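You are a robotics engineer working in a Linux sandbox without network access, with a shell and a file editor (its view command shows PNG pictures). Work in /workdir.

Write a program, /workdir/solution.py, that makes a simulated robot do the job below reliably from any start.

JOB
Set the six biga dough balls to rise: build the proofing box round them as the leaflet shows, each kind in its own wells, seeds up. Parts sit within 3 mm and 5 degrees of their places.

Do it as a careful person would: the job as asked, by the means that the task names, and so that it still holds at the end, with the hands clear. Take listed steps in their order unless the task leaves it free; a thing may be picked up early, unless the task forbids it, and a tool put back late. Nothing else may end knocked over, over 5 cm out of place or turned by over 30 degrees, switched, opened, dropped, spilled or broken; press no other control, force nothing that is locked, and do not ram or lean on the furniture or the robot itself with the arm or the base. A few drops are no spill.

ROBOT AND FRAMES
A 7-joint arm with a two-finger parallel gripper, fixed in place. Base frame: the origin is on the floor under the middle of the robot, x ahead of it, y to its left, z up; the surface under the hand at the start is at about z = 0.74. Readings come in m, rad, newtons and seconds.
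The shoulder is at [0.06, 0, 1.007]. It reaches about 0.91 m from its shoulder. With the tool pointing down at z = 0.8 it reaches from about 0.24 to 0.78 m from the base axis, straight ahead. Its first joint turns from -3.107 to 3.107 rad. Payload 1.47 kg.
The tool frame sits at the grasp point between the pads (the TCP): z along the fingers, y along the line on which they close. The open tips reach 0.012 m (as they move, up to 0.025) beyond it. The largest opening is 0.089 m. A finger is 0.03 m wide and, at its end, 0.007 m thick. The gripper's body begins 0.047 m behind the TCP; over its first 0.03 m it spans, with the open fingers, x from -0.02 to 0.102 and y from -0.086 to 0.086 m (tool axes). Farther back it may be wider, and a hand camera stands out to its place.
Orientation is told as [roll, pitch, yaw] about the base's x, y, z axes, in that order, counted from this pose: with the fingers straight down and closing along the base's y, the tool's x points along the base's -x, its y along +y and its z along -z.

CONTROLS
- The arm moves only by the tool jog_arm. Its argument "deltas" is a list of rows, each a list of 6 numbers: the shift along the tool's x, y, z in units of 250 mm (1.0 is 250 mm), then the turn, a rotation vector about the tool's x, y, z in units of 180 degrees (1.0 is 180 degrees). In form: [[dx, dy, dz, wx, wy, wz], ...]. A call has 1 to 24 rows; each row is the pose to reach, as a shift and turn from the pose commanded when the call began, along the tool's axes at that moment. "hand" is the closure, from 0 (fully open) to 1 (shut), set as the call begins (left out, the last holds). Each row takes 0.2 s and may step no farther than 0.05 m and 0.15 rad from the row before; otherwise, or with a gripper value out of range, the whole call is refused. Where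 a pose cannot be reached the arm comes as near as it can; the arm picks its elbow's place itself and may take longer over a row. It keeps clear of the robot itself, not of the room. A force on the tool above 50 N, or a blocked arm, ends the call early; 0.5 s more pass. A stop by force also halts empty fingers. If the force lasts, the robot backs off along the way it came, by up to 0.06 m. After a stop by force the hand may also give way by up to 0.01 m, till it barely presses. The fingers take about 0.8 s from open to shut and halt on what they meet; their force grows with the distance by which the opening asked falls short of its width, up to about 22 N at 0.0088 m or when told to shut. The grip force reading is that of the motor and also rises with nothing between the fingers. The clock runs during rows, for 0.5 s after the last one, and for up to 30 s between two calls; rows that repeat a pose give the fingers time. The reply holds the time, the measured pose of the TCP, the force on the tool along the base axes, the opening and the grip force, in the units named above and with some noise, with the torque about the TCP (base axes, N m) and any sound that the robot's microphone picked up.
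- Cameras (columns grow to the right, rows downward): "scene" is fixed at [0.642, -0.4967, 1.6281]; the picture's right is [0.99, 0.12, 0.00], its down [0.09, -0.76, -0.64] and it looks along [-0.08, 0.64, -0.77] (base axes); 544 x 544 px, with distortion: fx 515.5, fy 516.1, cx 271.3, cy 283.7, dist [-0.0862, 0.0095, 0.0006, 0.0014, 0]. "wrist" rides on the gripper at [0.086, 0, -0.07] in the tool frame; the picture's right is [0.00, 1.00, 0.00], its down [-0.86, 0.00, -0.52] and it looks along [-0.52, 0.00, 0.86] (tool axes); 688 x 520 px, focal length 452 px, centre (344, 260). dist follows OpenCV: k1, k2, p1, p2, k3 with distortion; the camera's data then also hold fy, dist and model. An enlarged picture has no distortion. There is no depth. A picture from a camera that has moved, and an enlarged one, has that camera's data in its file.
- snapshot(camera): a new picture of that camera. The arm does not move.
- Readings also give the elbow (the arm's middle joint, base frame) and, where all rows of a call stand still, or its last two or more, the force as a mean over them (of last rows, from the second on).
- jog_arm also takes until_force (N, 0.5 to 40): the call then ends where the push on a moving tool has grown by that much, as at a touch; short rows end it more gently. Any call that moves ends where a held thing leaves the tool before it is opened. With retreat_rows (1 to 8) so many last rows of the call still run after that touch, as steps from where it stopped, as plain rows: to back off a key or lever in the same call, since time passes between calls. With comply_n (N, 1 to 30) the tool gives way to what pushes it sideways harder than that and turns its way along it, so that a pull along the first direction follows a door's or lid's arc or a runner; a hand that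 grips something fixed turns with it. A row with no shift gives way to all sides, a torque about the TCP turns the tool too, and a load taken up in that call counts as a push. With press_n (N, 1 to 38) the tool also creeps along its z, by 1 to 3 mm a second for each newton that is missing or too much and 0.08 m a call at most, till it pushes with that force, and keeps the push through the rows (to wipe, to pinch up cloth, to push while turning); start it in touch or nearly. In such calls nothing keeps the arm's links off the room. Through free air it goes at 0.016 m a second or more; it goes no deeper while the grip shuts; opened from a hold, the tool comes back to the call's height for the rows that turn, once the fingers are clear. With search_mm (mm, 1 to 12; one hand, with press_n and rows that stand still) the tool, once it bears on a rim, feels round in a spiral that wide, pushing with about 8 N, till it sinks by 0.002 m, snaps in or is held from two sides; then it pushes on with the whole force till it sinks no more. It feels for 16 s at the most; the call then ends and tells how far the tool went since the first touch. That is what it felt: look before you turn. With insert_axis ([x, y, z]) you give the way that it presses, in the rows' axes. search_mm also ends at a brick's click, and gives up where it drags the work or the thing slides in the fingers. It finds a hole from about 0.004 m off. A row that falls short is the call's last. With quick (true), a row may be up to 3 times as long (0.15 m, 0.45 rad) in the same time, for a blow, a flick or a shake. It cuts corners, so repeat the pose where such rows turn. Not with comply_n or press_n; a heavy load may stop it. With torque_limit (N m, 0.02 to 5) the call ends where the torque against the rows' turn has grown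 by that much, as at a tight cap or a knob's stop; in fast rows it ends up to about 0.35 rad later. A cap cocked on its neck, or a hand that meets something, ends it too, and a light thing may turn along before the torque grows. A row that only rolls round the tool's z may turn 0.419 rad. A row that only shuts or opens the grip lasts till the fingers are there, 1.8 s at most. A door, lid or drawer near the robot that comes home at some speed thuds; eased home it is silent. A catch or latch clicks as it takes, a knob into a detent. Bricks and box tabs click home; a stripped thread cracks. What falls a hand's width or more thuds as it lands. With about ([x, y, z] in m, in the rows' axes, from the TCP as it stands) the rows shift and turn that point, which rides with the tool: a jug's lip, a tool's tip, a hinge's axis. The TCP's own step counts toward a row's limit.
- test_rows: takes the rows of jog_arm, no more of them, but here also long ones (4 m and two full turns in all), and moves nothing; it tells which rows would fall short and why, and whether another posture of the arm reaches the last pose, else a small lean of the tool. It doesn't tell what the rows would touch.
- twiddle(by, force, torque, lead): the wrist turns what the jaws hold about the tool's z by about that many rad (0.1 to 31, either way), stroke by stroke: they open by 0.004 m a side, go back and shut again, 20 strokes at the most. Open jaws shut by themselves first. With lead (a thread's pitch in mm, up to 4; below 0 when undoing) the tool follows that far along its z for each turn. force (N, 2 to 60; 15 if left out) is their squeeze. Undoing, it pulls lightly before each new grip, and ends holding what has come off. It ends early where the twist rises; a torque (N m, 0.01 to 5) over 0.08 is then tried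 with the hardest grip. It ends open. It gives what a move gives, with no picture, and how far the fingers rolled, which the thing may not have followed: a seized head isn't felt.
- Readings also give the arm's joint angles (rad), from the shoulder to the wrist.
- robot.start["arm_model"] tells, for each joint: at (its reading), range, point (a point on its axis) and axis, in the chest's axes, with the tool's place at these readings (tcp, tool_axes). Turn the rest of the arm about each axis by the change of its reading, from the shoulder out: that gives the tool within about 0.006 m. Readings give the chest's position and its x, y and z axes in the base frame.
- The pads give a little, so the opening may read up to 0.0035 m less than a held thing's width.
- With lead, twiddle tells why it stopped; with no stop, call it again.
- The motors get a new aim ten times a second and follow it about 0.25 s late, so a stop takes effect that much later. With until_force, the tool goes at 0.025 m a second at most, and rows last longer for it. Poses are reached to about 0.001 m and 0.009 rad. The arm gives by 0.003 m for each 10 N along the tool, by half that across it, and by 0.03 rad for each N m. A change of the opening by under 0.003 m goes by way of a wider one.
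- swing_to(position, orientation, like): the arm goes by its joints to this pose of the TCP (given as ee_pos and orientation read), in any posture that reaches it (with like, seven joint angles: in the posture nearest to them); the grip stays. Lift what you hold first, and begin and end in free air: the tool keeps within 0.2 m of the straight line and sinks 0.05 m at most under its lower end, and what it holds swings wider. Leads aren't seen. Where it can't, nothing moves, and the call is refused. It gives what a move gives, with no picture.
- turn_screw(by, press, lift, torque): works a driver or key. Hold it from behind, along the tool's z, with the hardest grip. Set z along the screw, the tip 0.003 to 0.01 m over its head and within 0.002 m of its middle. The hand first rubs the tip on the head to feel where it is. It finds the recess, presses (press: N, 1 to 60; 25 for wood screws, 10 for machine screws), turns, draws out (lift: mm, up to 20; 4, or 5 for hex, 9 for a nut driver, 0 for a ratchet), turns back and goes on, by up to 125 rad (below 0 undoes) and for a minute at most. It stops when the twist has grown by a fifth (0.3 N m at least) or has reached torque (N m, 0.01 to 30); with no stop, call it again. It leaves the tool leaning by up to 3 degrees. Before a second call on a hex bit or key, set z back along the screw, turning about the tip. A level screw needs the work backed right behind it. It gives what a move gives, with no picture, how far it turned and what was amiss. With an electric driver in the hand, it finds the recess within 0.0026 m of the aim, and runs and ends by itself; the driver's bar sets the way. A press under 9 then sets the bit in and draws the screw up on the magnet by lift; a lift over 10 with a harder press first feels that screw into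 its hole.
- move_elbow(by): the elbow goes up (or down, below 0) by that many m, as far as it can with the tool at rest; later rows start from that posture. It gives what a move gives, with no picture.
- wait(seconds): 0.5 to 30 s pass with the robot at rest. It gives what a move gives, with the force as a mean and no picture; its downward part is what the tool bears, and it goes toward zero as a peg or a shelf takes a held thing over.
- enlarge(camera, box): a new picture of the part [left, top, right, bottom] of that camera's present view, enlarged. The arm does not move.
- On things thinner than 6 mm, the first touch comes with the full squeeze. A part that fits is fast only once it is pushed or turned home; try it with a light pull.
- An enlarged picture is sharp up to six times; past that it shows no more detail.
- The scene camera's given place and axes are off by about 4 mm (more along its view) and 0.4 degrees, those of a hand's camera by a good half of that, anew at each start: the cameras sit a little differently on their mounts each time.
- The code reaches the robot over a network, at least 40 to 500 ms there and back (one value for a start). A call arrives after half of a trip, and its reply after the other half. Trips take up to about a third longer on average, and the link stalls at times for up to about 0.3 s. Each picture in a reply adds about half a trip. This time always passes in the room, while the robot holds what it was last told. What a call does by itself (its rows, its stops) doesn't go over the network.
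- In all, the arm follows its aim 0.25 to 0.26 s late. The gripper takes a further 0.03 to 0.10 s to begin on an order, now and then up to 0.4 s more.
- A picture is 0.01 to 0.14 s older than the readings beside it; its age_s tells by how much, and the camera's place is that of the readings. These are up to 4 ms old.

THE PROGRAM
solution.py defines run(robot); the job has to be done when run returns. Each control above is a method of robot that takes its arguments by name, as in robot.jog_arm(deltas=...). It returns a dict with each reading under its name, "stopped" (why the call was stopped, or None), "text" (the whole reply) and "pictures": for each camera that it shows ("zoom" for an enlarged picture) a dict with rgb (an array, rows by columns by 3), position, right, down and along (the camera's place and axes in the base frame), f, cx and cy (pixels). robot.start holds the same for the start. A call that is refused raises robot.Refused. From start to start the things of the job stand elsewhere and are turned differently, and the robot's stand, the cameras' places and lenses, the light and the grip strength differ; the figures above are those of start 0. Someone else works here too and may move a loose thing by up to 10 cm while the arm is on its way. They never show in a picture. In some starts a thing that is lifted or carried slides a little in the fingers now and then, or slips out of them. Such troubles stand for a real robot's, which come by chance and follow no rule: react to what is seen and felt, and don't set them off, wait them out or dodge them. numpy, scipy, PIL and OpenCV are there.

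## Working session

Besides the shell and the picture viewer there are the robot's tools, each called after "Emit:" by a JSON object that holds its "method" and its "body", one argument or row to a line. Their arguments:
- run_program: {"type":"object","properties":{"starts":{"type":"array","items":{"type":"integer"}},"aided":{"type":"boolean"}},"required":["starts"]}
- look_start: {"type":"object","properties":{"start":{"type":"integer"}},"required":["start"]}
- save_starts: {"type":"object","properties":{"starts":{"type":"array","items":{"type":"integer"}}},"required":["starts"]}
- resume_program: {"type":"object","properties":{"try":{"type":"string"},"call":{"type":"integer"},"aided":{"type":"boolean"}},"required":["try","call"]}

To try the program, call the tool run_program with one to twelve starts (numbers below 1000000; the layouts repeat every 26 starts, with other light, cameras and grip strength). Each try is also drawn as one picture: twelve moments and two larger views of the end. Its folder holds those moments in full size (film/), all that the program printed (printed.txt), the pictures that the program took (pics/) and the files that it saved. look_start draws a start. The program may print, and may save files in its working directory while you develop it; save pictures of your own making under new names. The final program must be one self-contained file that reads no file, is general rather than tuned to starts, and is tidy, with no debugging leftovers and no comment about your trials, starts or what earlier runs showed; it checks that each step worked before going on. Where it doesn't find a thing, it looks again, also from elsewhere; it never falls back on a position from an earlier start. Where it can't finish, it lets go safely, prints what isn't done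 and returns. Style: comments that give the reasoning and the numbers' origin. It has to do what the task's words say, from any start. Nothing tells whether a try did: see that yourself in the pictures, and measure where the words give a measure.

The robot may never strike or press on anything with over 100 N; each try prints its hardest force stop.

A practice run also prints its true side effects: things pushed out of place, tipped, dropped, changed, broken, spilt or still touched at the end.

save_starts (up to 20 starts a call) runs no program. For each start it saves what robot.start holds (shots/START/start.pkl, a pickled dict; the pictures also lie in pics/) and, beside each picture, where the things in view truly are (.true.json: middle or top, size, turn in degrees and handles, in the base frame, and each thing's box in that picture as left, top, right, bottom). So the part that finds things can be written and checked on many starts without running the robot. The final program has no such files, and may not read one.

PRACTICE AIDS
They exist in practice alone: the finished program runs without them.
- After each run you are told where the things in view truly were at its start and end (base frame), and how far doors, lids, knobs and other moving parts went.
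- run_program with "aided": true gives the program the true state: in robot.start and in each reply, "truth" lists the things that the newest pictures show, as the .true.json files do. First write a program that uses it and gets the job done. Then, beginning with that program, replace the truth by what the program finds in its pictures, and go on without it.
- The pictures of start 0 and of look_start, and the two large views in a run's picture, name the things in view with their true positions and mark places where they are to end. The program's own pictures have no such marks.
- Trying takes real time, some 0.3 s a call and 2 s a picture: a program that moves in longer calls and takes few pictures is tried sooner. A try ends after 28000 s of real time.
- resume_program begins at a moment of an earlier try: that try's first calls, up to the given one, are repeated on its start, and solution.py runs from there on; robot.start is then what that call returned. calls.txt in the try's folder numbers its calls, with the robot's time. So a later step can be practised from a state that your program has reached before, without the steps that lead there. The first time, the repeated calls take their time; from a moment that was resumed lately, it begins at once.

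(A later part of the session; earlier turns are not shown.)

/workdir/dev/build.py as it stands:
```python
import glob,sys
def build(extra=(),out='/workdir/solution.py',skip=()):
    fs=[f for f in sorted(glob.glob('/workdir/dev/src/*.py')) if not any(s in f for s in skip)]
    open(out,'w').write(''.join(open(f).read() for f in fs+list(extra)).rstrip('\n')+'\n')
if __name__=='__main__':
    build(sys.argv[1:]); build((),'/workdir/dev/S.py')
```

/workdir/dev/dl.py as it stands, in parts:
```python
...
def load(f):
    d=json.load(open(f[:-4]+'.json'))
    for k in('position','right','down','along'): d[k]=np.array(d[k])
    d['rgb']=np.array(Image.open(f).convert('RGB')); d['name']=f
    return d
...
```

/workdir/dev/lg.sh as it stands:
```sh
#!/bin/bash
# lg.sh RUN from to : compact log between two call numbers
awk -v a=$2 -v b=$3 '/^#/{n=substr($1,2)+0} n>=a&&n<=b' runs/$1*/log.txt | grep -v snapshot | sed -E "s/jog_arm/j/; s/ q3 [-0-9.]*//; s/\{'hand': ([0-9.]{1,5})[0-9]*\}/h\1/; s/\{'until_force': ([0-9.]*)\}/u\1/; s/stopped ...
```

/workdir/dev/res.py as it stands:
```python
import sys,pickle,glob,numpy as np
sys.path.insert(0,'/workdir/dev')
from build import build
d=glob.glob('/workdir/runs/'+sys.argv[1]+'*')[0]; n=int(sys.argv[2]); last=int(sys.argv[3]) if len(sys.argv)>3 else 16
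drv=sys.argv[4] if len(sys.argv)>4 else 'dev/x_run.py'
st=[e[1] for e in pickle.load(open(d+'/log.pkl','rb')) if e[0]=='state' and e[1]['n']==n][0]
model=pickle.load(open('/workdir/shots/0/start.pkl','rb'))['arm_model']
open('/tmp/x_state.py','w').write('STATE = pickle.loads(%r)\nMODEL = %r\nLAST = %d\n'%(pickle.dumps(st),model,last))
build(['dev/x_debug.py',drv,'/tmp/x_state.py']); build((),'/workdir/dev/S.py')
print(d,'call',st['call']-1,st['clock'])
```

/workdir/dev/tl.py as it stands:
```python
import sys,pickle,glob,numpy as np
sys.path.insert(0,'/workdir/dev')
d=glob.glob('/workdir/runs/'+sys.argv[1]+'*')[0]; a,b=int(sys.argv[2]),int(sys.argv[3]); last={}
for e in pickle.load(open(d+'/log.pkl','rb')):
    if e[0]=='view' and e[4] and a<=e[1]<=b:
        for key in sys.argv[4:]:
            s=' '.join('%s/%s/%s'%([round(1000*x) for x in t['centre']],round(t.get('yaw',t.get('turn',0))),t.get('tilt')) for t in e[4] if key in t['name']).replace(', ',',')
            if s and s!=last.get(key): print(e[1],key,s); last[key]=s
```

Emit:
{"method": "resume_program", "body": {
  "try": "037_start239",
  "call": 508,
  "aided": true
}}

```text
start 239: the program ran to its end; ended at 1090 s after 75 calls; force stops 0; side effects: none; picture: runs/038_start239/film.png
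truly, at the start (base frame, m): proofing box base middle [0.435, 0.26, 0.799], turned -40.0 degrees; terracotta warming tile middle [0.383, 0.087, 0.748], turned 135.0 degrees; roll pan middle [0.73, 0.164, 0.752], turned -49.0 degrees; wooden rail middle [0.523, 0.378, 0.75], turned 125.0 degrees; wooden rail middle [0.573, 0.409, 0.75], turned -45.0 degrees; floured dough ball middle [0.749, -0.149, 0.758], turned -40.0 degrees; floured dough ball middle [0.732, -0.062, 0.77], turned -70.0 degrees; poppy seed dough ball middle [0.585, -0.068, 0.77], turned -42.0 degrees; poppy seed dough ball middle [0.511, -0.011, 0.77], turned 3.0 degrees; flax seed dough ball middle [0.658, -0.197, 0.758], turned -18.0 degrees; flax seed dough ball middle [0.638, -0.009, 0.77], turned -42.0 degrees; short side pane middle [0.308, 0.497, 0.797], turned -41.0 degrees; short side pane middle [0.334, 0.527, 0.797], turned -41.0 degrees; long side pane middle [0.36, 0.557, 0.797], turned -41.0 degrees; long side pane middle [0.387, 0.588, 0.797], turned -41.0 degrees; proofing box lid middle [0.186, 0.41, 0.759], turned -43.0 degrees
truly, at the end (base frame, m): proofing box base middle [0.435, 0.26, 0.799], turned -40.0 degrees; roll pan middle [0.436, 0.26, 0.792], turned -40.0 degrees; floured dough ball middle [0.457, 0.285, 0.802], turned -35.0 degrees; floured dough ball middle [0.416, 0.234, 0.802], turned -32.0 degrees; poppy seed dough ball middle [0.507, 0.244, 0.802], turned 128.0 degrees; poppy seed dough ball middle [0.366, 0.277, 0.802], turned 178.0 degrees; flax seed dough ball middle [0.408, 0.326, 0.802], turned 170.0 degrees; flax seed dough ball middle [0.465, 0.194, 0.802], turned -139.0 degrees; short side pane middle [0.523, 0.185, 0.809], turned 50.0 degrees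; short side pane middle [0.348, 0.334, 0.809], turned -130.0 degrees; long side pane middle [0.38, 0.195, 0.809], turned -40.0 degrees; long side pane middle [0.489, 0.325, 0.809], turned -40.0 degrees; proofing box lid middle [0.436, 0.259, 0.868], turned -40.0 degrees; dial thermometer middle [0.435, 0.259, 0.865], turned -138.0 degrees; slotted pane stand middle [0.347, 0.542, 0.755], turned -41.0 degrees; leaflet middle [0.707, 0.482, 0.873], turned -50.0 degrees
Trying again: the dial thermometer had to be laid down first.
Trying again: a move ended early (the arm fell short).
DONE 582
```

```bash
cd /workdir; dev/lg.sh 038_start239 513 582 210 | grep -v "search THERM\|cand\|fit THERMOMETER \[[0-9.]*,[0-9.]*\] d .*sup 0.[0-4]" | grep -v "fit THERMOMETER.*sup 0.[0-5]" | head -110; python3 dev/res.py 037_start256 10
```

```text
#513 954.5 j 1 h0.414 [841.5,-23.9,998.8] F [-0.1,0.2,-0.1] [0.,0.,-0.06] gap 52.3/0N 
#514 957.3 swing_to 0  [750.4,-127.8,929.] F [-0.1,-0.5,0.4] [0.03,-0.02,-0.01] gap 52.3/0N 
  fit THERMOMETER [515.] d [0.93,-1.73,0.] [0.,0.,0.] sup 0.80 0.79 at [858.29,-22.69,811.5] -0.00
#516 965.0 j 11 u4 [824.7,-56.3,792.5] F [-0.1,0.9,0.7] [-0.04,-0.02,-0.01] gap 52.3/0N 
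  fit THERMOMETER [515.,517.] d [-0.2,-0.33,0.] [0.,0.,0.] sup 0.80 0.81 at [858.1,-23.02,811.5] -0.00
#518 967.8 j 10 u4 [847.6,-33.5,768.6] F [-0.7,-0.5,-0.6] [-0.01,-0.01,0.01] gap 52.3/0N 
#519 968.9 j 1 h0.752 [847.6,-33.6,768.8] F [-0.1,-0.2,0.2] [0.,0.02,-0.03] gap 41.3/25N 
#520 970.5 j 5  [847.2,-34.1,798.7] F [0.1,0.,-0.9] [0.04,0.01,-0.04] gap 41.3/25N 
#521 972.7 j 8  [847.4,-33.6,933.6] F [0.,-0.3,0.] [0.03,-0.01,-0.01] gap 41.3/25N 
  fit THERMOMETER [522.] d [-6.14,0.51,6.94] [-9.77,17.46,-4.7] sup 0.88 0.95 at [858.72,-22.25,967.31] -0.29
#523 974.5 j 2  [847.2,-33.1,942.3] F [-0.5,0.4,-0.7] [-0.01,0.,0.] gap 41.3/25N 
#524 978.6 swing_to 0  [249.,400.,948.1] F [0.,-0.4,-0.3] [0.,-0.01,-0.03] gap 41.3/25N 
#525 985.2 j 10 u4 [249.2,400.,801.7] F [-0.2,-0.9,-0.3] [-0.02,0.01,-0.02] gap 41.3/25N 
#526 989.9 j 20 u3 [249.4,400.8,775.5] F [0.,0.5,0.2] [-0.01,0.03,0.03] gap 41.3/25N TOUCH20
#527 991.0 j 1 h0.481 [249.3,400.8,775.5] F [-0.3,0.6,0.5] [-0.03,0.01,0.03] gap 46.4/0N 
#528 992.6 j 5  [270.2,413.8,806.3] F [-0.7,0.2,0.6] [0.,-0.02,0.06] gap 46.4/0N 
#529 995.2 j 9  [348.1,465.,937.9] F [-0.5,0.2,-0.1] [0.01,0.01,0.03] gap 46.4/0N 
TROUBLE the dial thermometer had to be laid down first
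#530 996.4 j 1 h0.0 [347.9,465.,937.8] F [-0.2,0.2,0.6] [-0.01,-0.01,-0.02] gap 88.6/0N 
#531 999.3 swing_to 0  [231.8,362.2,981.9] F [-0.8,-0.1,-0.3] [-0.08,0.01,-0.01] gap 88.6/0N 
#533 1001.9 swing_to 0  [217.2,422.9,981.7] F [-0.6,0.,-0.4] [-0.03,-0.02,-0.02] gap 88.6/0N 
  fit THERMOMETER [532.,534.] d [0.08,1.37,-0.92] [11.73,-49.45,-34.39] sup 0.86 0.88 at [297.33,385.99,763.38] -166.97
FOUND dial thermometer [297.33,385.99,763.38] -165.3 92.91
#535 1015.2 j 1 h0.414 [217.3,422.8,981.1] F [-0.6,-0.1,-0.3] [-0.01,-0.03,-0.01] gap 51.5/0N 
#536 1019.9 swing_to 0  [112.1,343.1,930.6] F [0.2,0.3,0.1] [0.03,0.02,-0.02] gap 51.5/0N 
  fit THERMOMETER [537.] d [-0.34,-0.04,-0.08] [-12.32,-11.47,1.12] sup 0.93 0.93 at [297.65,386.1,763.31] -166.91
#538 1027.1 j 10 u4 [202.3,363.6,802.5] F [0.7,0.,0.4] [-0.03,0.02,-0.01] gap 51.5/0N 
  fit THERMOMETER [537.,539.] d [0.42,-0.11,1.37] [1.44,2.78,2.71] sup 0.76 0.55 at [297.22,386.12,764.68] -166.78
#540 1029.9 j 10 u4 [226.,368.9,772.2] F [-0.3,-0.2,0.] [-0.02,0.02,-0.03] gap 51.5/0N 
#541 1030.9 j 1 h0.752 [225.9,368.9,772.3] F [-0.2,-0.1,0.4] [0.01,-0.03,-0.01] gap 41.7/25N 
#542 1032.5 j 5  [226.7,369.2,802.1] F [0.4,0.2,-0.5] [0.,-0.02,0.] gap 41.7/24N 
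#543 1034.7 j 8  [226.2,368.8,934.8] F [0.3,0.3,-0.4] [0.01,-0.01,0.01] gap 41.7/25N 
#545 1039.7 swing_to 0  [351.2,343.4,1016.1] F [-0.2,-0.2,-0.5] [0.,0.,-0.01] gap 41.7/25N 
#546 1041.8 swing_to 0  [459.4,265.5,976.8] F [1.7,-0.5,0.1] [-0.04,0.,-0.03] gap 41.7/24N 
  fit THERMOMETER [547.] d [-2.73,2.14,2.98] [26.2,120.37,-18.44] sup 0.84 0.81 at [455.63,266.61,904.38] -160.91
  fit THERMOMETER [547.] d [-2.73,2.14,2.98] [26.2,120.37,-18.44] sup 0.84 0.81 at [455.63,266.61,904.38] -160.91
  fit THERMOMETER [547.] d [-0.22,1.97,-4.87] [28.87,-59.61,-11.96] sup 0.71 0.60 at [451.67,265.22,902.67] -160.96
  fit THERMOMETER [547.] d [0.27,1.99,2.76] [24.66,15.47,-12.27] sup 0.66 0.67 at [451.41,265.26,893.42] -160.91
  fit LID [547.] d [0.35,0.54,-0.] [-0.,0.,0.79] sup 0.89 0.88 at [437.5,259.51,850.46] -40.09
#548 1043.2 j 2  [448.2,263.5,976.8] F [-0.3,1.2,-0.6] [0.01,-0.01,-0.04] gap 41.7/25N 
#549 1044.5 j 2 u4 [448.2,263.7,965.1] F [-0.3,-0.1,-0.2] [0.01,-0.06,0.01] gap 41.7/25N 
  fit THERMOMETER [550.] d [0.61,0.48,-1.] [-0.92,-3.62,-1.23] sup 0.86 0.86 at [438.11,259.24,893.62] -159.98
  fit LID [547.,550.] d [-0.02,0.03,-0.] [-0.,-0.,0.75] sup 0.85 0.81 at [437.5,259.55,850.46] -40.05
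settle [-0.63,0.29,-0.76] [3.67,-7.23,-1.16]
#551 1045.8 j 2  [447.1,263.6,964.1] F [-0.3,0.3,-1.1] [0.,-0.01,-0.02] gap 41.7/25N 
settle [-0.26,0.3,0.35] [2.68,3.12,0.74]
#552 1047.0 j 3  [447.1,263.6,964.1] F [-0.3,0.1,-1.5] [0.02,0.,0.01] gap 41.7/25N 
#553 1049.1 j 8 u3 [447.3,263.9,956.] F [-0.4,-0.5,-1.] [0.,-0.01,0.] gap 41.7/24N 
#554 1050.3 j 3  [447.3,263.9,956.] F [-0.2,-0.1,-0.2] [0.03,-0.01,-0.02] gap 41.7/25N 
entry False [0.1,-0.2,1.3,0.01,-0.01,-0.03] 0.01281 -3.438
swung 0
#555 1053.1 j 11 u3 [447.3,262.9,906.1] F [0.5,-0.9,-0.6] [-0.02,-0.01,0.04] gap 41.7/25N 
#556 1054.9 j 9 u3 [447.4,263.7,901.9] F [1.,-0.1,0.7] [-0.02,-0.01,0.] gap 41.7/25N TOUCH6
left 0.9623
#557 1055.9 j 1 h0.481 [447.4,263.7,901.9] F [-0.3,-0.3,0.9] [0.03,0.02,0.01] gap 46.2/0N 
#558 1057.1 j 5  [464.9,269.4,914.7] F [-0.5,0.3,0.8] [-0.04,0.03,0.01] gap 46.2/0N  out of reach, approached as far as the arm can: row 3 (row 3: the arm is stretched; short by 0.011 m and 0.0 rad)
TROUBLE a move ended early (the arm fell short)
#559 1059.7 j 5  [500.4,282.5,969.6] F [0.4,0.4,0.4] [-0.01,0.02,0.01] gap 46.2/0N 
#560 1060.7 j 1 h0.414 [500.5,282.7,970.4] F [0.2,0.6,0.] [-0.02,0.,0.] gap 52.0/0N 
#561 1062.8 swing_to 0  [437.6,259.5,967.8] F [1.2,0.4,-0.4] [-0.03,0.02,0.02] gap 52.0/0N 
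  fit THERMOMETER [562.] d [1.29,-0.09,-0.] [0.,-0.,-0.] sup 0.82 0.80 at [436.27,259.2,829.36] -160.05
#563 1064.6 j 3 u4 [436.1,259.1,946.7] F [-0.6,0.6,0.2] [0.01,0.02,-0.03] gap 52.0/0N 
  fit THERMOMETER [562.,564.] d [-0.16,0.02,-0.] [0.,-0.,-0.] sup 0.79 0.82 at [436.43,259.23,829.36] -160.05
#565 1067.6 j 11 u4 [436.2,259.3,907.3] F [-0.3,0.,0.] [0.01,0.04,0.01] gap 52.0/0N 
#566 1068.6 j 1 h0.752 [436.3,259.3,907.6] F [0.,0.5,1.4] [0.,-0.01,0.] gap 41.7/25N 
#567 1070.2 j 5  [436.1,259.3,937.8] F [-0.3,-0.3,-0.2] [0.,0.,-0.02] gap 41.7/25N 
#568 1071.4 j 3  [437.,259.1,981.1] F [-0.6,0.9,-0.5] [-0.01,0.03,0.03] gap 41.7/25N 
  fit THERMOMETER [569.] d [1.66,0.32,-2.76] [-3.31,-6.17,-1.19] sup 0.94 0.74 at [438.88,259.27,905.62] -159.92
#570 1073.1 j 3  [486.2,263.9,978.7] F [-0.7,-0.9,-0.3] [0.,0.03,0.02] gap 41.7/25N 
  fit THERMOMETER [571.] d [-0.88,0.05,1.11] [2.43,8.26,-0.99] sup 0.88 0.63 at [487.55,263.47,902.13] -174.99
  fit LID [571.] d [-0.26,-1.21,-0.] [-0.,-0.,-1.36] sup 0.98 0.98 at [436.53,258.79,850.46] -40.12
#572 1074.5 j 3  [435.6,259.,978.1] F [0.8,-0.2,-0.6] [0.01,-0.03,0.01] gap 41.7/25N 
#573 1075.7 j 2 u4 [435.9,258.7,969.8] F [0.,-0.7,0.2] [0.01,-0.01,0.] gap 41.7/25N 
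  fit THERMOMETER [574.] d [0.01,-0.32,0.21] [-1.82,-0.58,-1.92] sup 0.90 0.70 at [436.66,258.58,893.01] -175.17
  fit LID [571.,574.] d [-0.01,0.09,-0.] [-0.,0.,-0.32] sup 0.96 0.88 at [436.58,258.86,850.46] -40.14
settle [-0.11,0.27,-0.15] [0.98,-1.37,0.42]
#575 1077.2 j 3  [435.9,258.7,969.9] F [-0.1,0.1,-0.1] [-0.04,-0.01,0.01] gap 41.7/25N 
#576 1079.7 j 9 u3 [435.8,258.8,961.3] F [-0.1,1.,0.6] [0.02,-0.03,-0.01] gap 41.7/25N 
#577 1080.9 j 3  [435.8,258.8,961.4] F [0.1,0.4,-0.6] [0.01,0.02,0.01] gap 41.7/25N 
entry False [0.2,0.3,-0.5,0.05,0.03,0.] -0.02566 -3.25
swung 0
#578 1083.7 j 11 u3 [436.1,259.2,910.3] F [0.7,-0.1,-0.5] [0.,-0.01,0.01] gap 41.7/25N 
#579 1085.8 j 8 u3 [435.6,259.1,907.8] F [-0.5,0.3,1.] [-0.04,0.,0.02] gap 41.7/25N TOUCH8
left 1.651
#580 1086.7 j 1 h0.481 [435.7,259.1,907.7] F [-0.4,0.,-0.4] [-0.02,-0.01,-0.03] gap 45.9/0N 
#581 1088.3 j 5  [435.6,258.9,947.6] F [0.1,-1.3,-0.4] [0.01,0.01,-0.03] gap 45.9/0N 
  fit LID [582.] d [0.27,0.21,0.] [-0.,-0.,0.84] sup 1.00 1.00 at [436.92,258.85,850.46] -40.09
  fit THERMOMETER [582.] d [0.11,-0.29,0.] [-6.6,10.41,-169.96] sup 0.68 0.63 at [436.8,259.14,829.36] 175.17
check [-0.29,0.13,0.] 0 0.7037
/workdir/runs/037_start256 call 651 1375.3
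```

Emit:
{"method": "resume_program", "body": {
  "try": "037_start256",
  "call": 651,
  "aided": true
}}

```text
start 256: the program ran to its end; ended at 1780 s after 217 calls; force stops 0; side effects: none; picture: runs/039_start256/film.png
truly, at the start (base frame, m): proofing box base middle [0.474, -0.027, 0.799], turned -89.0 degrees; terracotta warming tile middle [0.324, 0.018, 0.748], turned 94.0 degrees; roll pan middle [0.546, -0.303, 0.752], turned -89.0 degrees; wooden rail middle [0.6, -0.048, 0.75], turned -90.0 degrees; wooden rail middle [0.65, -0.006, 0.75], turned 78.0 degrees; floured dough ball middle [0.297, -0.282, 0.77], turned 165.0 degrees; floured dough ball middle [0.368, -0.363, 0.77], turned 40.0 degrees; poppy seed dough ball middle [0.398, -0.493, 0.758], turned 158.0 degrees; poppy seed dough ball middle [0.425, -0.252, 0.77], turned 156.0 degrees; flax seed dough ball middle [0.284, -0.484, 0.758], turned -79.0 degrees; flax seed dough ball middle [0.35, -0.191, 0.764], turned 166.0 degrees; short side pane middle [0.513, 0.223, 0.797], turned -87.0 degrees; short side pane middle [0.553, 0.225, 0.797], turned -87.0 degrees; long side pane middle [0.593, 0.227, 0.797], turned -87.0 degrees; long side pane middle [0.633, 0.229, 0.797], turned -87.0 degrees; proofing box lid middle [0.382, 0.286, 0.759], turned -91.0 degrees
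truly, at the end (base frame, m): proofing box base middle [0.474, -0.027, 0.799], turned -89.0 degrees; roll pan middle [0.473, -0.026, 0.792], turned -89.0 degrees; wooden rail middle [0.424, -0.027, 0.77], turned -89.0 degrees; floured dough ball middle [0.442, -0.026, 0.802], turned 136.0 degrees; floured dough ball middle [0.507, -0.027, 0.802], turned 68.0 degrees; poppy seed dough ball middle [0.508, -0.091, 0.802], turned -112.0 degrees; poppy seed dough ball middle [0.439, 0.037, 0.802], turned 112.0 degrees; flax seed dough ball middle [0.505, 0.037, 0.802], turned 116.0 degrees; flax seed dough ball middle [0.442, -0.092, 0.802], turned 2.0 degrees; short side pane middle [0.514, 0.223, 0.797], turned -87.0 degrees; short side pane middle [0.554, 0.225, 0.797], turned -87.0 degrees; long side pane middle [0.386, -0.037, 0.857], turned -91.0 degrees; long side pane middle [0.559, -0.026, 0.809], turned -89.0 degrees; proofing box lid middle [0.382, 0.286, 0.759], turned -91.0 degrees; dial thermometer middle [0.785, -0.325, 0.753], turned -117.0 degrees
Trying again: the long side pane does not go in.
Trying again: the long side pane is not where it was.
Trying again: the long side pane is not where it was.
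Trying again: a long side pane is nowhere to be seen.
GIVE UP at 11 a long side pane is nowhere to be seen
```

```bash
cd /workdir; grep -n "=====\|TROUBLE" runs/039_start256/log.txt; dev/lg.sh 039_start256 678 790 170 | grep -v "cand" | head -150
```

```text
1:===== 10 long side pane after call 651
74:===== 11 long side pane after call 678
255:TROUBLE the long side pane does not go in
364:TROUBLE the long side pane is not where it was
385:TROUBLE the long side pane is not where it was
672:TROUBLE a long side pane is nowhere to be seen
  fit BASE [678.] d [-0.04,0.36,-0.] [0.,0.,-1.44] sup 0.80 0.52 at [474.54,-27.85,740.42] -88.97
  fit BASE [678.] d [-0.04,0.36,-0.] [0.,0.,-1.47] sup 0.80 0.52 at [474.54,-27.85,740.42] -88.97
  fit LONG_PANE [678.] d [0.49,-0.73,0.] [-8.06,-0.52,0.29] sup 0.89 0.77 at [559.31,-26.81,760.42] -88.96
check [0.49,-0.73,-0.] 0.01642 0.4626
===== 11 long side pane after call 678
#679 1417.5 j 1 h0.831 [557.4,8.4,901.7] F [-0.3,0.7,-0.5] [0.,0.,0.03] gap 14.7/0N 
#680 1419.7 swing_to 0  [592.9,262.,906.8] F [-0.1,1.1,-0.6] [0.03,-0.05,0.01] gap 14.7/0N 
  fit LONG_PANE [681.] d [0.43,-1.61,-0.06] [-23.73,-0.47,-1.2] sup 0.98 0.96 at [592.86,226.4,748.19] -87.13
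#682 1422.4 j 3 u4 [593.3,264.,885.9] F [-0.9,-0.7,0.4] [-0.01,-0.02,-0.02] gap 14.7/0N 
  fit LONG_PANE [681.,683.] d [0.07,-0.19,-0.23] [-2.62,-0.82,-0.47] sup 0.97 0.96 at [592.68,226.32,747.97] -87.16
#684 1425.6 j 11 u4 [593.4,263.4,845.8] F [-0.9,0.7,-0.4] [0.,-0.05,-0.03] gap 14.7/0N 
#685 1426.7 j 1 h1.0 [593.2,263.4,845.9] F [-0.5,0.7,0.4] [0.01,0.06,0.02] gap 4.9/27N 
#686 1428.3 j 5  [595.5,262.2,878.3] F [0.4,-1.1,-1.1] [0.03,0.,0.02] gap 4.9/27N 
#687 1430.2 j 6  [593.2,265.2,972.3] F [-0.2,-0.1,-1.5] [0.05,0.02,0.01] gap 4.9/27N 
  fit LONG_PANE [688.] d [1.29,0.86,-5.26] [3.95,-10.17,5.41] sup 0.94 0.77 at [592.92,228.96,879.85] -87.46
  fit LONG_PANE [688.] d [-1.74,-0.31,0.] [-5.85,15.98,-6.76] sup 0.76 0.64 at [593.35,228.59,873.19] -87.07
  fit LONG_PANE [688.] d [1.29,0.86,-5.26] [3.95,-10.17,5.41] sup 0.94 0.77 at [592.92,228.96,879.85] -87.46
  fit LONG_PANE [688.] d [-1.74,-0.31,0.] [-5.85,15.98,-6.76] sup 0.76 0.64 at [593.35,228.59,873.19] -87.07
  fit LONG_PANE [688.] d [1.17,0.86,-8.67] [3.46,-8.59,3.52] sup 0.94 0.77 at [593.1,228.94,879.21] -87.36
  fit LONG_PANE [688.] d [-1.59,-0.35,0.] [-5.58,14.44,-5.48] sup 0.76 0.64 at [593.43,228.59,873.19] -87.04
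  fit LONG_PANE [688.] d [1.05,0.88,-12.09] [3.17,-7.16,1.38] sup 0.94 0.77 at [593.3,228.92,878.56] -87.23
  fit LONG_PANE [688.] d [-1.44,-0.37,0.] [-5.54,13.07,-4.46] sup 0.76 0.64 at [593.57,228.6,873.18] -86.98
  fit LONG_PANE [688.] d [0.45,1.08,-14.12] [1.23,-1.59,-5.86] sup 0.91 0.73 at [594.,228.85,876.37] -86.82
  fit LONG_PANE [688.] d [-0.87,0.1,0.] [-4.05,7.69,-7.82] sup 0.79 0.64 at [594.73,228.67,873.14] -86.37
#689 1433.7 j 10  [389.1,55.4,973.6] F [-0.6,-0.7,-0.8] [0.,0.,0.03] gap 4.9/27N 
  fit LONG_PANE [690.] d [0.9,0.15,-1.9] [4.94,-4.84,4.86] sup 0.86 0.53 at [390.82,18.45,876.86] -89.23
  fit LONG_PANE [690.] d [-0.59,0.02,0.] [-2.65,5.28,-3.53] sup 0.85 0.62 at [391.19,18.32,874.74] -89.03
  fit BASE [690.] d [2.86,-0.07,-0.] [0.,0.,-0.68] sup 0.79 0.60 at [474.52,-30.71,740.42] -89.01
  fit BASE [690.] d [0.21,-0.09,-0.] [0.,0.,0.57] sup 0.89 0.82 at [474.45,-28.06,740.42] -88.94
#691 1435.5 j 3  [388.2,6.2,973.9] F [0.3,0.3,-1.9] [0.05,-0.02,0.01] gap 4.9/26N 
#692 1436.8 j 2 u4 [388.6,5.8,964.4] F [1.2,0.6,-1.2] [0.05,-0.04,-0.01] gap 4.9/27N 
  fit LONG_PANE [693.] d [0.91,-0.16,-3.83] [4.52,-14.21,3.91] sup 0.75 0.55 at [390.55,-31.54,869.9] -89.31
  fit LONG_PANE [693.] d [0.38,-0.26,0.] [0.58,49.55,4.8] sup 0.72 0.51 at [390.07,-26.99,864.31] -89.57
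  fit LONG_PANE [693.] d [0.91,-0.16,-3.83] [4.52,-14.21,3.91] sup 0.75 0.55 at [390.55,-31.54,869.9] -89.31
  fit LONG_PANE [693.] d [0.38,-0.26,0.] [0.58,49.55,4.8] sup 0.72 0.51 at [390.07,-26.99,864.31] -89.57
  fit LONG_PANE [693.] d [0.72,-0.2,-2.88] [4.89,36.12,4.82] sup 0.68 0.53 at [390.43,-27.35,863.14] -89.35
  fit LONG_PANE [693.] d [-0.16,-0.11,-4.23] [4.8,46.35,3.14] sup 0.70 0.52 at [390.56,-27.12,860.16] -89.25
  fit LONG_PANE [693.] d [-1.51,-0.03,-4.56] [4.84,56.9,1.83] sup 0.70 0.51 at [390.67,-27.25,856.16] -89.18
  fit LONG_PANE [693.] d [0.94,-0.17,-3.97] [4.39,72.23,4.28] sup 0.75 0.55 at [390.53,-31.58,870.07] -89.32
  fit LONG_PANE [693.] d [0.35,-0.26,0.] [0.55,50.34,4.86] sup 0.71 0.51 at [390.05,-27.,864.31] -89.58
  fit LONG_PANE [693.] d [1.46,-0.32,-4.39] [4.71,-49.98,6.78] sup 0.76 0.71 at [390.29,-26.65,868.6] -89.48
  fit LONG_PANE [693.] d [-0.18,-0.18,0.] [1.01,-1.84,3.01] sup 0.70 0.51 at [389.93,-26.99,864.29] -89.65
  fit LONG_PANE [693.] d [0.38,-0.03,-7.11] [3.96,75.15,1.75] sup 0.74 0.50 at [390.78,-31.57,869.12] -89.18
  fit LONG_PANE [693.] d [0.41,-0.25,0.] [1.,43.34,5.05] sup 0.70 0.54 at [390.26,-27.51,864.44] -89.45
  fit LONG_PANE [693.] d [1.2,-0.22,-3.02] [4.9,-48.93,4.88] sup 0.72 0.52 at [390.41,-27.02,863.21] -89.37
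  fit LONG_PANE [693.] d [-0.14,0.09,-10.39] [3.77,77.57,-0.19] sup 0.72 0.48 at [390.97,-31.55,868.32] -89.07
  fit LONG_PANE [693.] d [0.58,-0.25,0.] [1.07,40.61,5.2] sup 0.69 0.52 at [390.44,-27.55,864.44] -89.35
  fit LONG_PANE [693.] d [0.26,-0.11,-3.34] [4.83,-38.11,2.85] sup 0.71 0.52 at [390.57,-27.14,859.17] -89.25
  fit LONG_PANE [693.] d [-1.02,0.16,-11.93] [2.43,93.38,-2.24] sup 0.68 0.48 at [391.23,-30.58,865.32] -88.95
  fit LONG_PANE [693.] d [-0.73,-0.03,-3.74] [4.82,-27.7,1.66] sup 0.70 0.50 at [390.67,-27.25,855.24] -89.18
  fit BASE [690.,693.] d [-0.13,0.,-0.] [0.,0.,-1.79] sup 0.89 0.72 at [474.45,-27.92,740.42] -89.04
  fit BASE [690.,693.] d [-0.13,0.01,-0.] [0.,0.,-1.81] sup 0.89 0.72 at [474.45,-27.92,740.42] -89.05
settle [-1.45,-2.33,0.21] [-38.53,-3.61,5.68]
#694 1439.0 j 2  [385.2,7.,962.5] F [-0.2,0.2,-1.4] [0.06,0.02,0.01] gap 4.9/27N 
settle [1.71,-0.03,0.9] [-3.51,-4.43,-3.22]
#695 1440.1 j 2  [386.7,7.3,963.2] F [-0.9,0.3,-0.2] [0.,0.01,-0.03] gap 4.9/26N 
settle [0.21,-0.33,0.2] [-3.51,-4.43,-3.22]
#696 1441.4 j 3  [386.7,7.2,963.2] F [0.1,0.5,-1.2] [0.04,0.02,-0.02] gap 4.9/26N 
#697 1443.6 j 8 u3 [386.9,8.4,955.3] F [0.6,1.1,-1.4] [0.08,-0.02,-0.02] gap 4.9/27N 
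#698 1444.9 j 3  [386.9,8.3,955.4] F [0.,-0.6,-1.] [0.06,0.,-0.01] gap 4.9/27N 
entry False [-0.1,-1.1,0.2,0.02,-0.02,0.01] 0.01966 -3.004
  fit LONG_PANE [699.] d [0.03,-0.12,-6.04] [2.27,-63.76,0.77] sup 0.83 0.53 at [388.65,-33.1,863.9] -88.94
  fit LONG_PANE [699.] d [-1.54,-0.03,0.] [-5.84,17.82,-6.66] sup 0.63 0.52 at [389.36,-33.16,858.26] -88.54
  fit LONG_PANE [699.] d [0.03,-0.12,-6.04] [2.27,-63.76,0.77] sup 0.83 0.53 at [388.65,-33.1,863.9] -88.94
  fit LONG_PANE [699.] d [-1.54,-0.03,0.] [-5.84,17.82,-6.66] sup 0.63 0.52 at [389.36,-33.16,858.26] -88.54
  fit LONG_PANE [699.] d [-0.17,-0.,-8.99] [1.38,-59.59,-1.69] sup 0.82 0.50 at [388.92,-33.05,862.69] -88.79
  fit LONG_PANE [699.] d [-1.26,-0.,0.] [-4.92,13.45,-6.18] sup 0.64 0.54 at [389.56,-33.2,858.25] -88.42
  fit LONG_PANE [699.] d [-0.44,0.01,-11.21] [-0.41,-47.12,-2.46] sup 0.75 0.46 at [389.1,-32.33,860.42] -88.74
  fit LONG_PANE [699.] d [-0.97,0.,0.] [-3.28,0.91,-5.77] sup 0.64 0.55 at [389.6,-33.21,858.23] -88.40
  fit LONG_PANE [699.] d [-1.09,0.06,-12.53] [-1.59,-32.12,-4.3] sup 0.72 0.42 at [389.32,-31.67,857.18] -88.62
  fit LONG_PANE [699.] d [0.03,-0.13,-6.09] [2.36,23.01,1.05] sup 0.83 0.53 at [388.63,-33.14,863.96] -88.95
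  fit LONG_PANE [699.] d [-1.54,-0.02,0.] [-5.93,18.16,-6.85] sup 0.63 0.52 at [389.36,-33.17,858.27] -88.54
  fit LONG_PANE [699.] d [0.05,-0.23,-9.13] [1.87,-147.79,2.63] sup 0.89 0.86 at [388.51,-32.69,866.85] -89.05
  fit LONG_PANE [699.] d [-1.66,-0.16,0.] [-5.62,14.99,-5.01] sup 0.62 0.51 at [389.01,-33.11,858.25] -88.74
  fit LONG_PANE [699.] d [-0.47,0.,-9.24] [1.72,25.81,-1.53] sup 0.82 0.50 at [388.89,-33.17,863.02] -88.80
  fit LONG_PANE [699.] d [-1.31,-0.,0.] [-5.15,15.21,-6.26] sup 0.63 0.54 at [389.55,-33.21,858.26] -88.42
  fit LONG_PANE [699.] d [0.12,-0.06,-8.19] [0.3,-139.26,-1.05] sup 0.78 0.49 at [388.93,-32.49,861.6] -88.82
  fit LONG_PANE [699.] d [-1.2,0.,0.] [-4.02,5.91,-6.25] sup 0.63 0.54 at [389.51,-33.19,858.24] -88.45
  fit LONG_PANE [699.] d [-1.04,0.07,-11.95] [0.64,33.31,-3.21] sup 0.81 0.46 at [389.11,-32.82,861.45] -88.70
  fit LONG_PANE [699.] d [-1.05,-0.01,0.] [-4.09,7.56,-5.62] sup 0.65 0.56 at [389.66,-33.23,858.24] -88.36
  fit LONG_PANE [699.] d [0.12,-0.,-10.45] [-0.7,-129.2,-2.43] sup 0.73 0.44 at [389.11,-32.02,859.49] -88.73
  fit LONG_PANE [699.] d [-0.85,0.,0.] [-3.16,-4.07,-5.69] sup 0.64 0.55 at [389.6,-33.19,858.22] -88.40
  fit LONG_PANE [699.] d [-1.86,0.07,-13.68] [-0.71,47.42,-3.94] sup 0.73 0.43 at [389.25,-32.09,858.66] -88.65
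  fit LONG_PANE [699.] d [-0.4,0.05,-10.96] [-2.94,-109.78,-5.05] sup 0.72 0.42 at [389.45,-31.17,855.29] -88.56
swung -39.85
#700 1446.9 j 2  [387.1,9.4,963.3] F [-0.3,0.,-0.8] [0.05,0.02,0.01] gap 4.9/27N 
#701 1448.0 j 2  [387.9,7.9,963.4] F [0.2,-0.1,-0.5] [0.06,0.,-0.03] gap 4.9/27N 
#702 1449.0 j 2 u4 [387.6,7.9,962.1] F [0.6,-0.3,-1.3] [0.02,0.01,0.03] gap 4.9/26N 
  fit LONG_PANE [703.] d [0.72,0.,-4.37] [1.78,-17.37,5.64] sup 0.77 0.55 at [389.53,-30.08,869.14] -89.43
  fit LONG_PANE [703.] d [-0.61,0.12,0.] [-12.6,38.09,-4.17] sup 0.65 0.52 at [390.85,-27.48,862.71] -89.18
  fit LONG_PANE [703.] d [0.72,0.,-4.37] [1.78,-17.37,5.64] sup 0.77 0.55 at [389.53,-30.08,869.14] -89.43
  fit LONG_PANE [703.] d [-0.61,0.12,0.] [-12.6,38.09,-4.17] sup 0.65 0.52 at [390.85,-27.48,862.71] -89.18
  fit LONG_PANE [703.] d [0.52,0.12,-7.43] [0.8,-12.9,3.44] sup 0.77 0.53 at [389.79,-29.92,868.03] -89.30
  fit LONG_PANE [703.] d [-0.41,0.07,0.] [-11.98,33.65,-2.86] sup 0.65 0.55 at [390.97,-27.48,862.69] -89.13
  fit LONG_PANE [703.] d [0.17,0.21,-9.83] [-1.21,-4.18,1.19] sup 0.76 0.49 at [390.13,-29.5,866.11] -89.17
  fit LONG_PANE [703.] d [-0.11,0.03,0.] [-10.7,25.12,-1.52] sup 0.66 0.56 at [391.11,-27.49,862.67] -89.08
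  fit LONG_PANE [703.] d [-1.32,0.22,-7.62] [-14.85,31.2,-6.96] sup 0.60 0.48 at [391.76,-27.63,858.7] -88.70
  fit LONG_PANE [703.] d [0.74,0.,-4.54] [1.77,68.66,5.81] sup 0.77 0.55 at [389.5,-30.15,869.36] -89.44
  fit LONG_PANE [703.] d [-0.63,0.12,0.] [-12.6,39.3,-4.1] sup 0.65 0.52 at [390.82,-27.48,862.71] -89.19
  fit LONG_PANE [703.] d [0.69,0.01,-4.14] [1.65,-102.75,5.41] sup 0.77 0.55 at [389.57,-29.95,868.84] -89.42
  fit LONG_PANE [703.] d [-0.58,0.12,0.] [-12.37,36.22,-4.08] sup 0.65 0.52 at [390.87,-27.47,862.7] -89.18
  fit LONG_PANE [703.] d [0.21,0.12,-7.65] [0.95,72.59,3.66] sup 0.77 0.53 at [389.75,-30.03,868.34] -89.31
  fit LONG_PANE [703.] d [-0.44,0.07,0.] [-12.19,35.4,-2.92] sup 0.65 0.53 at [390.95,-27.49,862.7] -89.14
  fit LONG_PANE [703.] d [0.79,0.13,-6.91] [0.27,-97.12,2.94] sup 0.77 0.53 at [389.88,-29.74,867.41] -89.27
  fit LONG_PANE [703.] d [-0.33,0.06,0.] [-11.69,30.68,-2.63] sup 0.66 0.58 at [391.02,-27.48,862.69] -89.11
  fit LONG_PANE [703.] d [-0.42,0.23,-10.43] [-0.22,78.18,1.2] sup 0.76 0.50 at [390.05,-29.84,866.93] -89.17
  fit LONG_PANE [703.] d [-0.18,0.02,0.] [-11.39,29.89,-1.53] sup 0.66 0.58 at [391.09,-27.5,862.68] -89.08
  fit LONG_PANE [703.] d [0.82,0.23,-9.56] [-1.33,-89.84,0.77] sup 0.76 0.48 at [390.19,-29.4,865.8] -89.14
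  fit LONG_PANE [703.] d [-0.07,0.01,0.] [-10.68,23.49,-1.31] sup 0.66 0.56 at [391.15,-27.49,862.67] -89.06
  fit LONG_PANE [703.] d [-1.29,0.31,-12.34] [-2.73,88.7,-1.75] sup 0.74 0.47 at [390.48,-29.37,864.48] -89.00
  fit LONG_PANE [703.] d [0.22,-0.01,0.] [-9.58,19.65,0.05] sup 0.66 0.57 at [391.27,-27.49,862.66] -89.00
  fit LONG_PANE [703.] d [-0.43,0.32,-7.67] [-11.92,-62.09,-8.52] sup 0.64 0.49 at [391.62,-28.35,858.94] -88.58
  fit BASE [690.,703.] d [0.11,-0.01,-0.] [0.,0.,0.39] sup 0.91 0.85 at [474.44,-28.03,740.42] -89.02
  fit BASE [690.,703.] d [0.11,-0.01,-0.] [0.,0.,0.37] sup 0.91 0.84 at [474.45,-28.03,740.42] -89.02
settle [-2.07,-1.31,0.73] [-16.58,10.83,1.47]
#704 1451.5 j 2  [386.5,7.7,962.9] F [0.,0.,-0.8] [0.04,0.,0.04] gap 4.9/27N 
settle [-0.07,0.29,-0.55] [-2.54,1.9,1.62]
#705 1452.8 j 3  [386.3,7.6,962.6] F [0.2,-0.1,-1.6] [0.03,-0.01,-0.01] gap 4.9/27N 
#706 1455.3 j 9 u3 [386.,8.2,954.7] F [0.2,0.1,0.2] [0.04,-0.04,-0.02] gap 4.9/26N 
#707 1456.5 j 3  [385.9,8.2,954.6] F [0.6,0.,-0.1] [0.07,-0.06,-0.08] gap 4.9/26N 
entry False [0.4,0.1,1.5,0.04,-0.05,-0.07] 0.03914 -2.784
#708 1461.2 j 20  [385.2,8.6,955.7] F [0.2,0.4,-0.9] [0.04,-0.02,-0.02] gap 4.9/27N 
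#709 1462.7 j 4  [386.4,8.,955.1] F [-0.8,-0.4,-0.8] [0.04,0.01,0.02] gap 4.9/26N 
#710 1463.7 j 2 u3 [386.8,8.1,952.8] F [1.3,-0.2,-0.4] [0.03,0.,-0.01] gap 4.9/26N 
#711 1465.0 j 3  [386.7,8.1,952.8] F [0.5,-0.1,-0.2] [0.02,-0.1,-0.04] gap 4.9/26N 
entry False [0.3,0.,1.4,-0.01,-0.09,-0.03] -0.01153 -4.516
  fit LONG_PANE [712.] d [0.55,-0.02,-5.07] [11.1,-43.84,4.7] sup 0.86 0.53 at [388.14,-31.76,860.62] -89.40
  fit LONG_PANE [712.] d [-1.63,-0.08,0.] [-5.63,12.99,-7.51] sup 0.71 0.54 at [388.81,-32.31,855.11] -88.96
  fit LONG_PANE [712.] d [0.55,-0.02,-5.07] [11.1,-43.84,4.7] sup 0.86 0.53 at [388.14,-31.76,860.62] -89.40
  fit LONG_PANE [712.] d [-1.63,-0.08,0.] [-5.63,12.99,-7.51] sup 0.71 0.54 at [388.81,-32.31,855.11] -88.96
  fit LONG_PANE [712.] d [0.39,0.13,-8.23] [10.47,-41.82,1.96] sup 0.85 0.52 at [388.41,-31.83,859.7] -89.24
  fit LONG_PANE [712.] d [-1.39,-0.05,0.] [-4.83,10.9,-6.93] sup 0.72 0.56 at [389.03,-32.31,855.1] -88.84
  fit LONG_PANE [712.] d [-0.22,0.31,-10.08] [8.05,-35.54,-3.74] sup 0.82 0.42 at [388.99,-31.98,857.32] -88.91
  fit LONG_PANE [712.] d [-0.74,-0.06,0.] [-2.41,4.36,-3.74] sup 0.72 0.57 at [389.27,-32.35,855.08] -88.69
  fit LONG_PANE [712.] d [-2.12,0.12,-8.02] [1.79,-19.45,-10.99] sup 0.68 0.55 at [389.61,-32.53,850.7] -88.48
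swung -31.2
#713 1466.5 j 2  [385.6,7.9,960.8] F [-1.3,-0.4,-1.] [0.02,0.01,0.02] gap 4.9/27N 
#714 1467.6 j 2  [386.5,9.1,961.7] F [0.2,-0.2,-0.5] [0.03,-0.03,0.] gap 4.9/26N 
#715 1468.7 j 2 u4 [386.5,9.,961.6] F [-0.9,-0.2,-0.9] [0.02,0.,0.] gap 4.9/26N 
  fit LONG_PANE [716.] d [1.37,0.06,-3.78] [4.05,-3.95,4.22] sup 0.81 0.45 at [388.69,-27.79,866.76] -89.44
  fit LONG_PANE [716.] d [-1.05,-0.15,0.] [-5.27,10.78,-3.95] sup 0.72 0.60 at [389.12,-27.93,862.6] -89.22
  fit LONG_PANE [716.] d [1.37,0.06,-3.78] [4.05,-3.95,4.22] sup 0.81 0.45 at [388.69,-27.79,866.76] -89.44
  fit LONG_PANE [716.] d [-1.05,-0.15,0.] [-5.27,10.78,-3.95] sup 0.72 0.60 at [389.12,-27.93,862.6] -89.22
  fit LONG_PANE [716.] d [0.91,0.18,-6.02] [1.77,1.93,0.34] sup 0.78 0.42 at [389.13,-27.75,864.78] -89.22
  fit LONG_PANE [716.] d [-0.61,-0.15,0.] [-3.22,5.24,-1.83] sup 0.74 0.60 at [389.32,-27.91,862.58] -89.12
  fit LONG_PANE [716.] d [-0.34,0.13,-6.] [-3.09,12.95,-5.76] sup 0.72 0.57 at [389.75,-27.96,860.36] -88.87
  fit LONG_PANE [716.] d [-1.15,0.02,-7.57] [-4.71,19.34,-8.03] sup 0.69 0.56 at [389.9,-28.1,857.71] -88.75
  fit BASE [690.,716.] d [-0.07,0.02,-0.] [0.,0.,-0.88] sup 0.88 0.64 at [474.46,-27.96,740.42] -89.07
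  fit BASE [690.,716.] d [-0.07,0.02,-0.] [0.,0.,-0.89] sup 0.88 0.63 at [474.46,-27.96,740.42] -89.08
settle [-0.35,-2.13,0.84] [-4.52,1.73,0.73]
```

```bash
cd /workdir; python3 dev/tl.py 039_start256 660 712 "long side pane" | head -40; cat dev/rl.py; python3 - <<'E'
import pickle,numpy as np,glob
from scipy.spatial.transform import Rotation
np.set_printoptions(suppress=True,precision=2)
for d in sorted(glob.glob('runs/03[47]*')):
    L=pickle.load(open(d+'/log.pkl','rb'))
    f=[e[1] for e in L if e[0]=='lens'][0]
    print(d[-12:],f[:3,3]*1e3,Rotation.from_matrix(f[:3,:3]).as_rotvec()*1e3)
E
```

```text
661 long side pane [594,227,797]/-87/1 [634,230,924]/-87/1
663 long side pane [594,227,797]/-87/1 [559,25,923]/-89/0
666 long side pane [594,227,797]/-87/1 [559,-25,912]/-89/0
673 long side pane [594,227,797]/-87/1 [559,-26,904]/-89/0
678 long side pane [594,227,797]/-87/1 [560,-26,809]/-89/0
688 long side pane [594,229,923]/-87/2 [560,-26,809]/-89/0
690 long side pane [389,19,925]/-90/0 [560,-26,809]/-89/0
693 long side pane [389,-31,915]/-90/0 [560,-26,809]/-89/0
699 long side pane [387,-30,908]/-89/2 [560,-26,809]/-89/0
703 long side pane [388,-29,913]/-90/1 [560,-26,809]/-89/0
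712 long side pane [387,-29,904]/-90/1 [559,-26,809]/-89/0
import pickle,numpy as np,json,glob,os
from dl import *
from S import *
np.set_printoptions(suppress=True,linewidth=200,precision=2)
class Run:
    def __init__(s,d):
        d=glob.glob('runs/'+d+'*')[0] if not os.path.exists(d) else d
        s.dir=d; s.log=pickle.load(open(d+'/log.pkl','rb'))
        s.V=[e for e in s.log if e[0]=='view']; s.fits=[e for e in s.log if e[0]=='fit']
        fs=sorted(glob.glob(d+'/pics/*.png'),key=lambda f:int(os.path.basename(f).split('_')[0]))[-len(s.V):]
        s.file={e[1]:f for e,f in zip(s.V,fs)}; s.e={e[1]:e for e in s.V}
        s.lens=Lens(); L=[e[1] for e in s.log if e[0]=='lens']
        if L: s.lens.fix=L[-1]
    def view(s,n,lens=None):
        e=s.e[n]; p=load(s.file[n]); T=e[2]
        v=View({'pictures':{'w':p},'ee_pos':T[:3,3],'orientation':Rot.from_matrix(T[:3,:3]@FINGERS_DOWN).as_euler('xyz'),'finger_gap':e[3]},'w',lens or s.lens)
        v.raw=p['rgb']; v.n=n; v.truth=e[4]; return v
    def fitsof(s,n): return [(getattr(S,e[1]),e[3]) for e in s.fits if e[4] and e[4][-1]==n and e[1]]
    def show(s,ns,cols=3,scale=.75,out='v/a.png'):
        ims=[]
        for n in ns:
            I=Image.fromarray(draw(s.view(n),s.fitsof(n))); ImageDraw.Draw(I).text((3,3),'#%d'%n,fill='red'); ims.append(np.array(I))
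        mont(ims,out,cols,scale)
if __name__=='__main__':
    import sys
    r=Run(sys.argv[1]); r.show([int(a) for a in sys.argv[4:]],int(sys.argv[2]),float(sys.argv[3]))
034_start211 [1.53 0.54 1.16] [1.07 0.14 3.86]
034_start214 [ 0.22  0.54 -0.44] [ 2.63  0.04 -6.23]
034_start215 [ 1.5  -0.75 -0.71] [0.17 2.03 1.  ]
034_start216 [0.5  1.58 2.2 ] [ 1.33 -1.52 -0.71]
034_start217 [-0.8  -0.98  0.55] [-3.64  0.34 -0.43]
034_start218 [ 1.12  0.01 -2.39] [-1.61 -1.07  3.92]
034_start219 [ 1.17  2.58 -2.12] [ 4.59  5.02 -0.22]
034_start220 [0.11 0.12 1.21] [ 1.91 -3.14  4.5 ]
034_start221 [ 1.12  1.93 -0.97] [-0.7   1.26 -2.25]
034_start222 [-0.92  1.27  0.09] [ 2.96  1.72 -1.7 ]
034_start224 [-1.87 -0.77 -3.06] [ 1.98 -1.02  2.34]
034_start226 [0.28 0.63 1.05] [-3.57  1.13 -2.49]
037_start234 [ 0.79 -0.17 -4.  ] [ 2.94  3.42 -0.64]
037_start235 [-1.11  0.56  0.76] [0.93 2.57 0.33]
037_start236 [-0.46 -2.29  0.94] [ 2.96 -0.03  1.56]
037_start239 [-1.8  -1.88 -4.01] [-0.54  0.32 -1.56]
037_start249 [0.27 3.81 0.73] [ 0.34 -2.58 -2.73]
037_start251 [ 0.47  0.39 -1.63] [ 1.93 -3.93 -1.24]
037_start253 [ 0.14 -0.16 -0.77] [-0.04 -0.76  2.33]
037_start255 [ 1.87  0.24 -5.28] [ 1.91 -1.39  0.01]
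037_start256 [ 3.9  -1.76 -0.89] [3.4  0.19 0.07]
037_start258 [0.55 1.4  1.  ] [ 2.11 -3.53  1.92]
```

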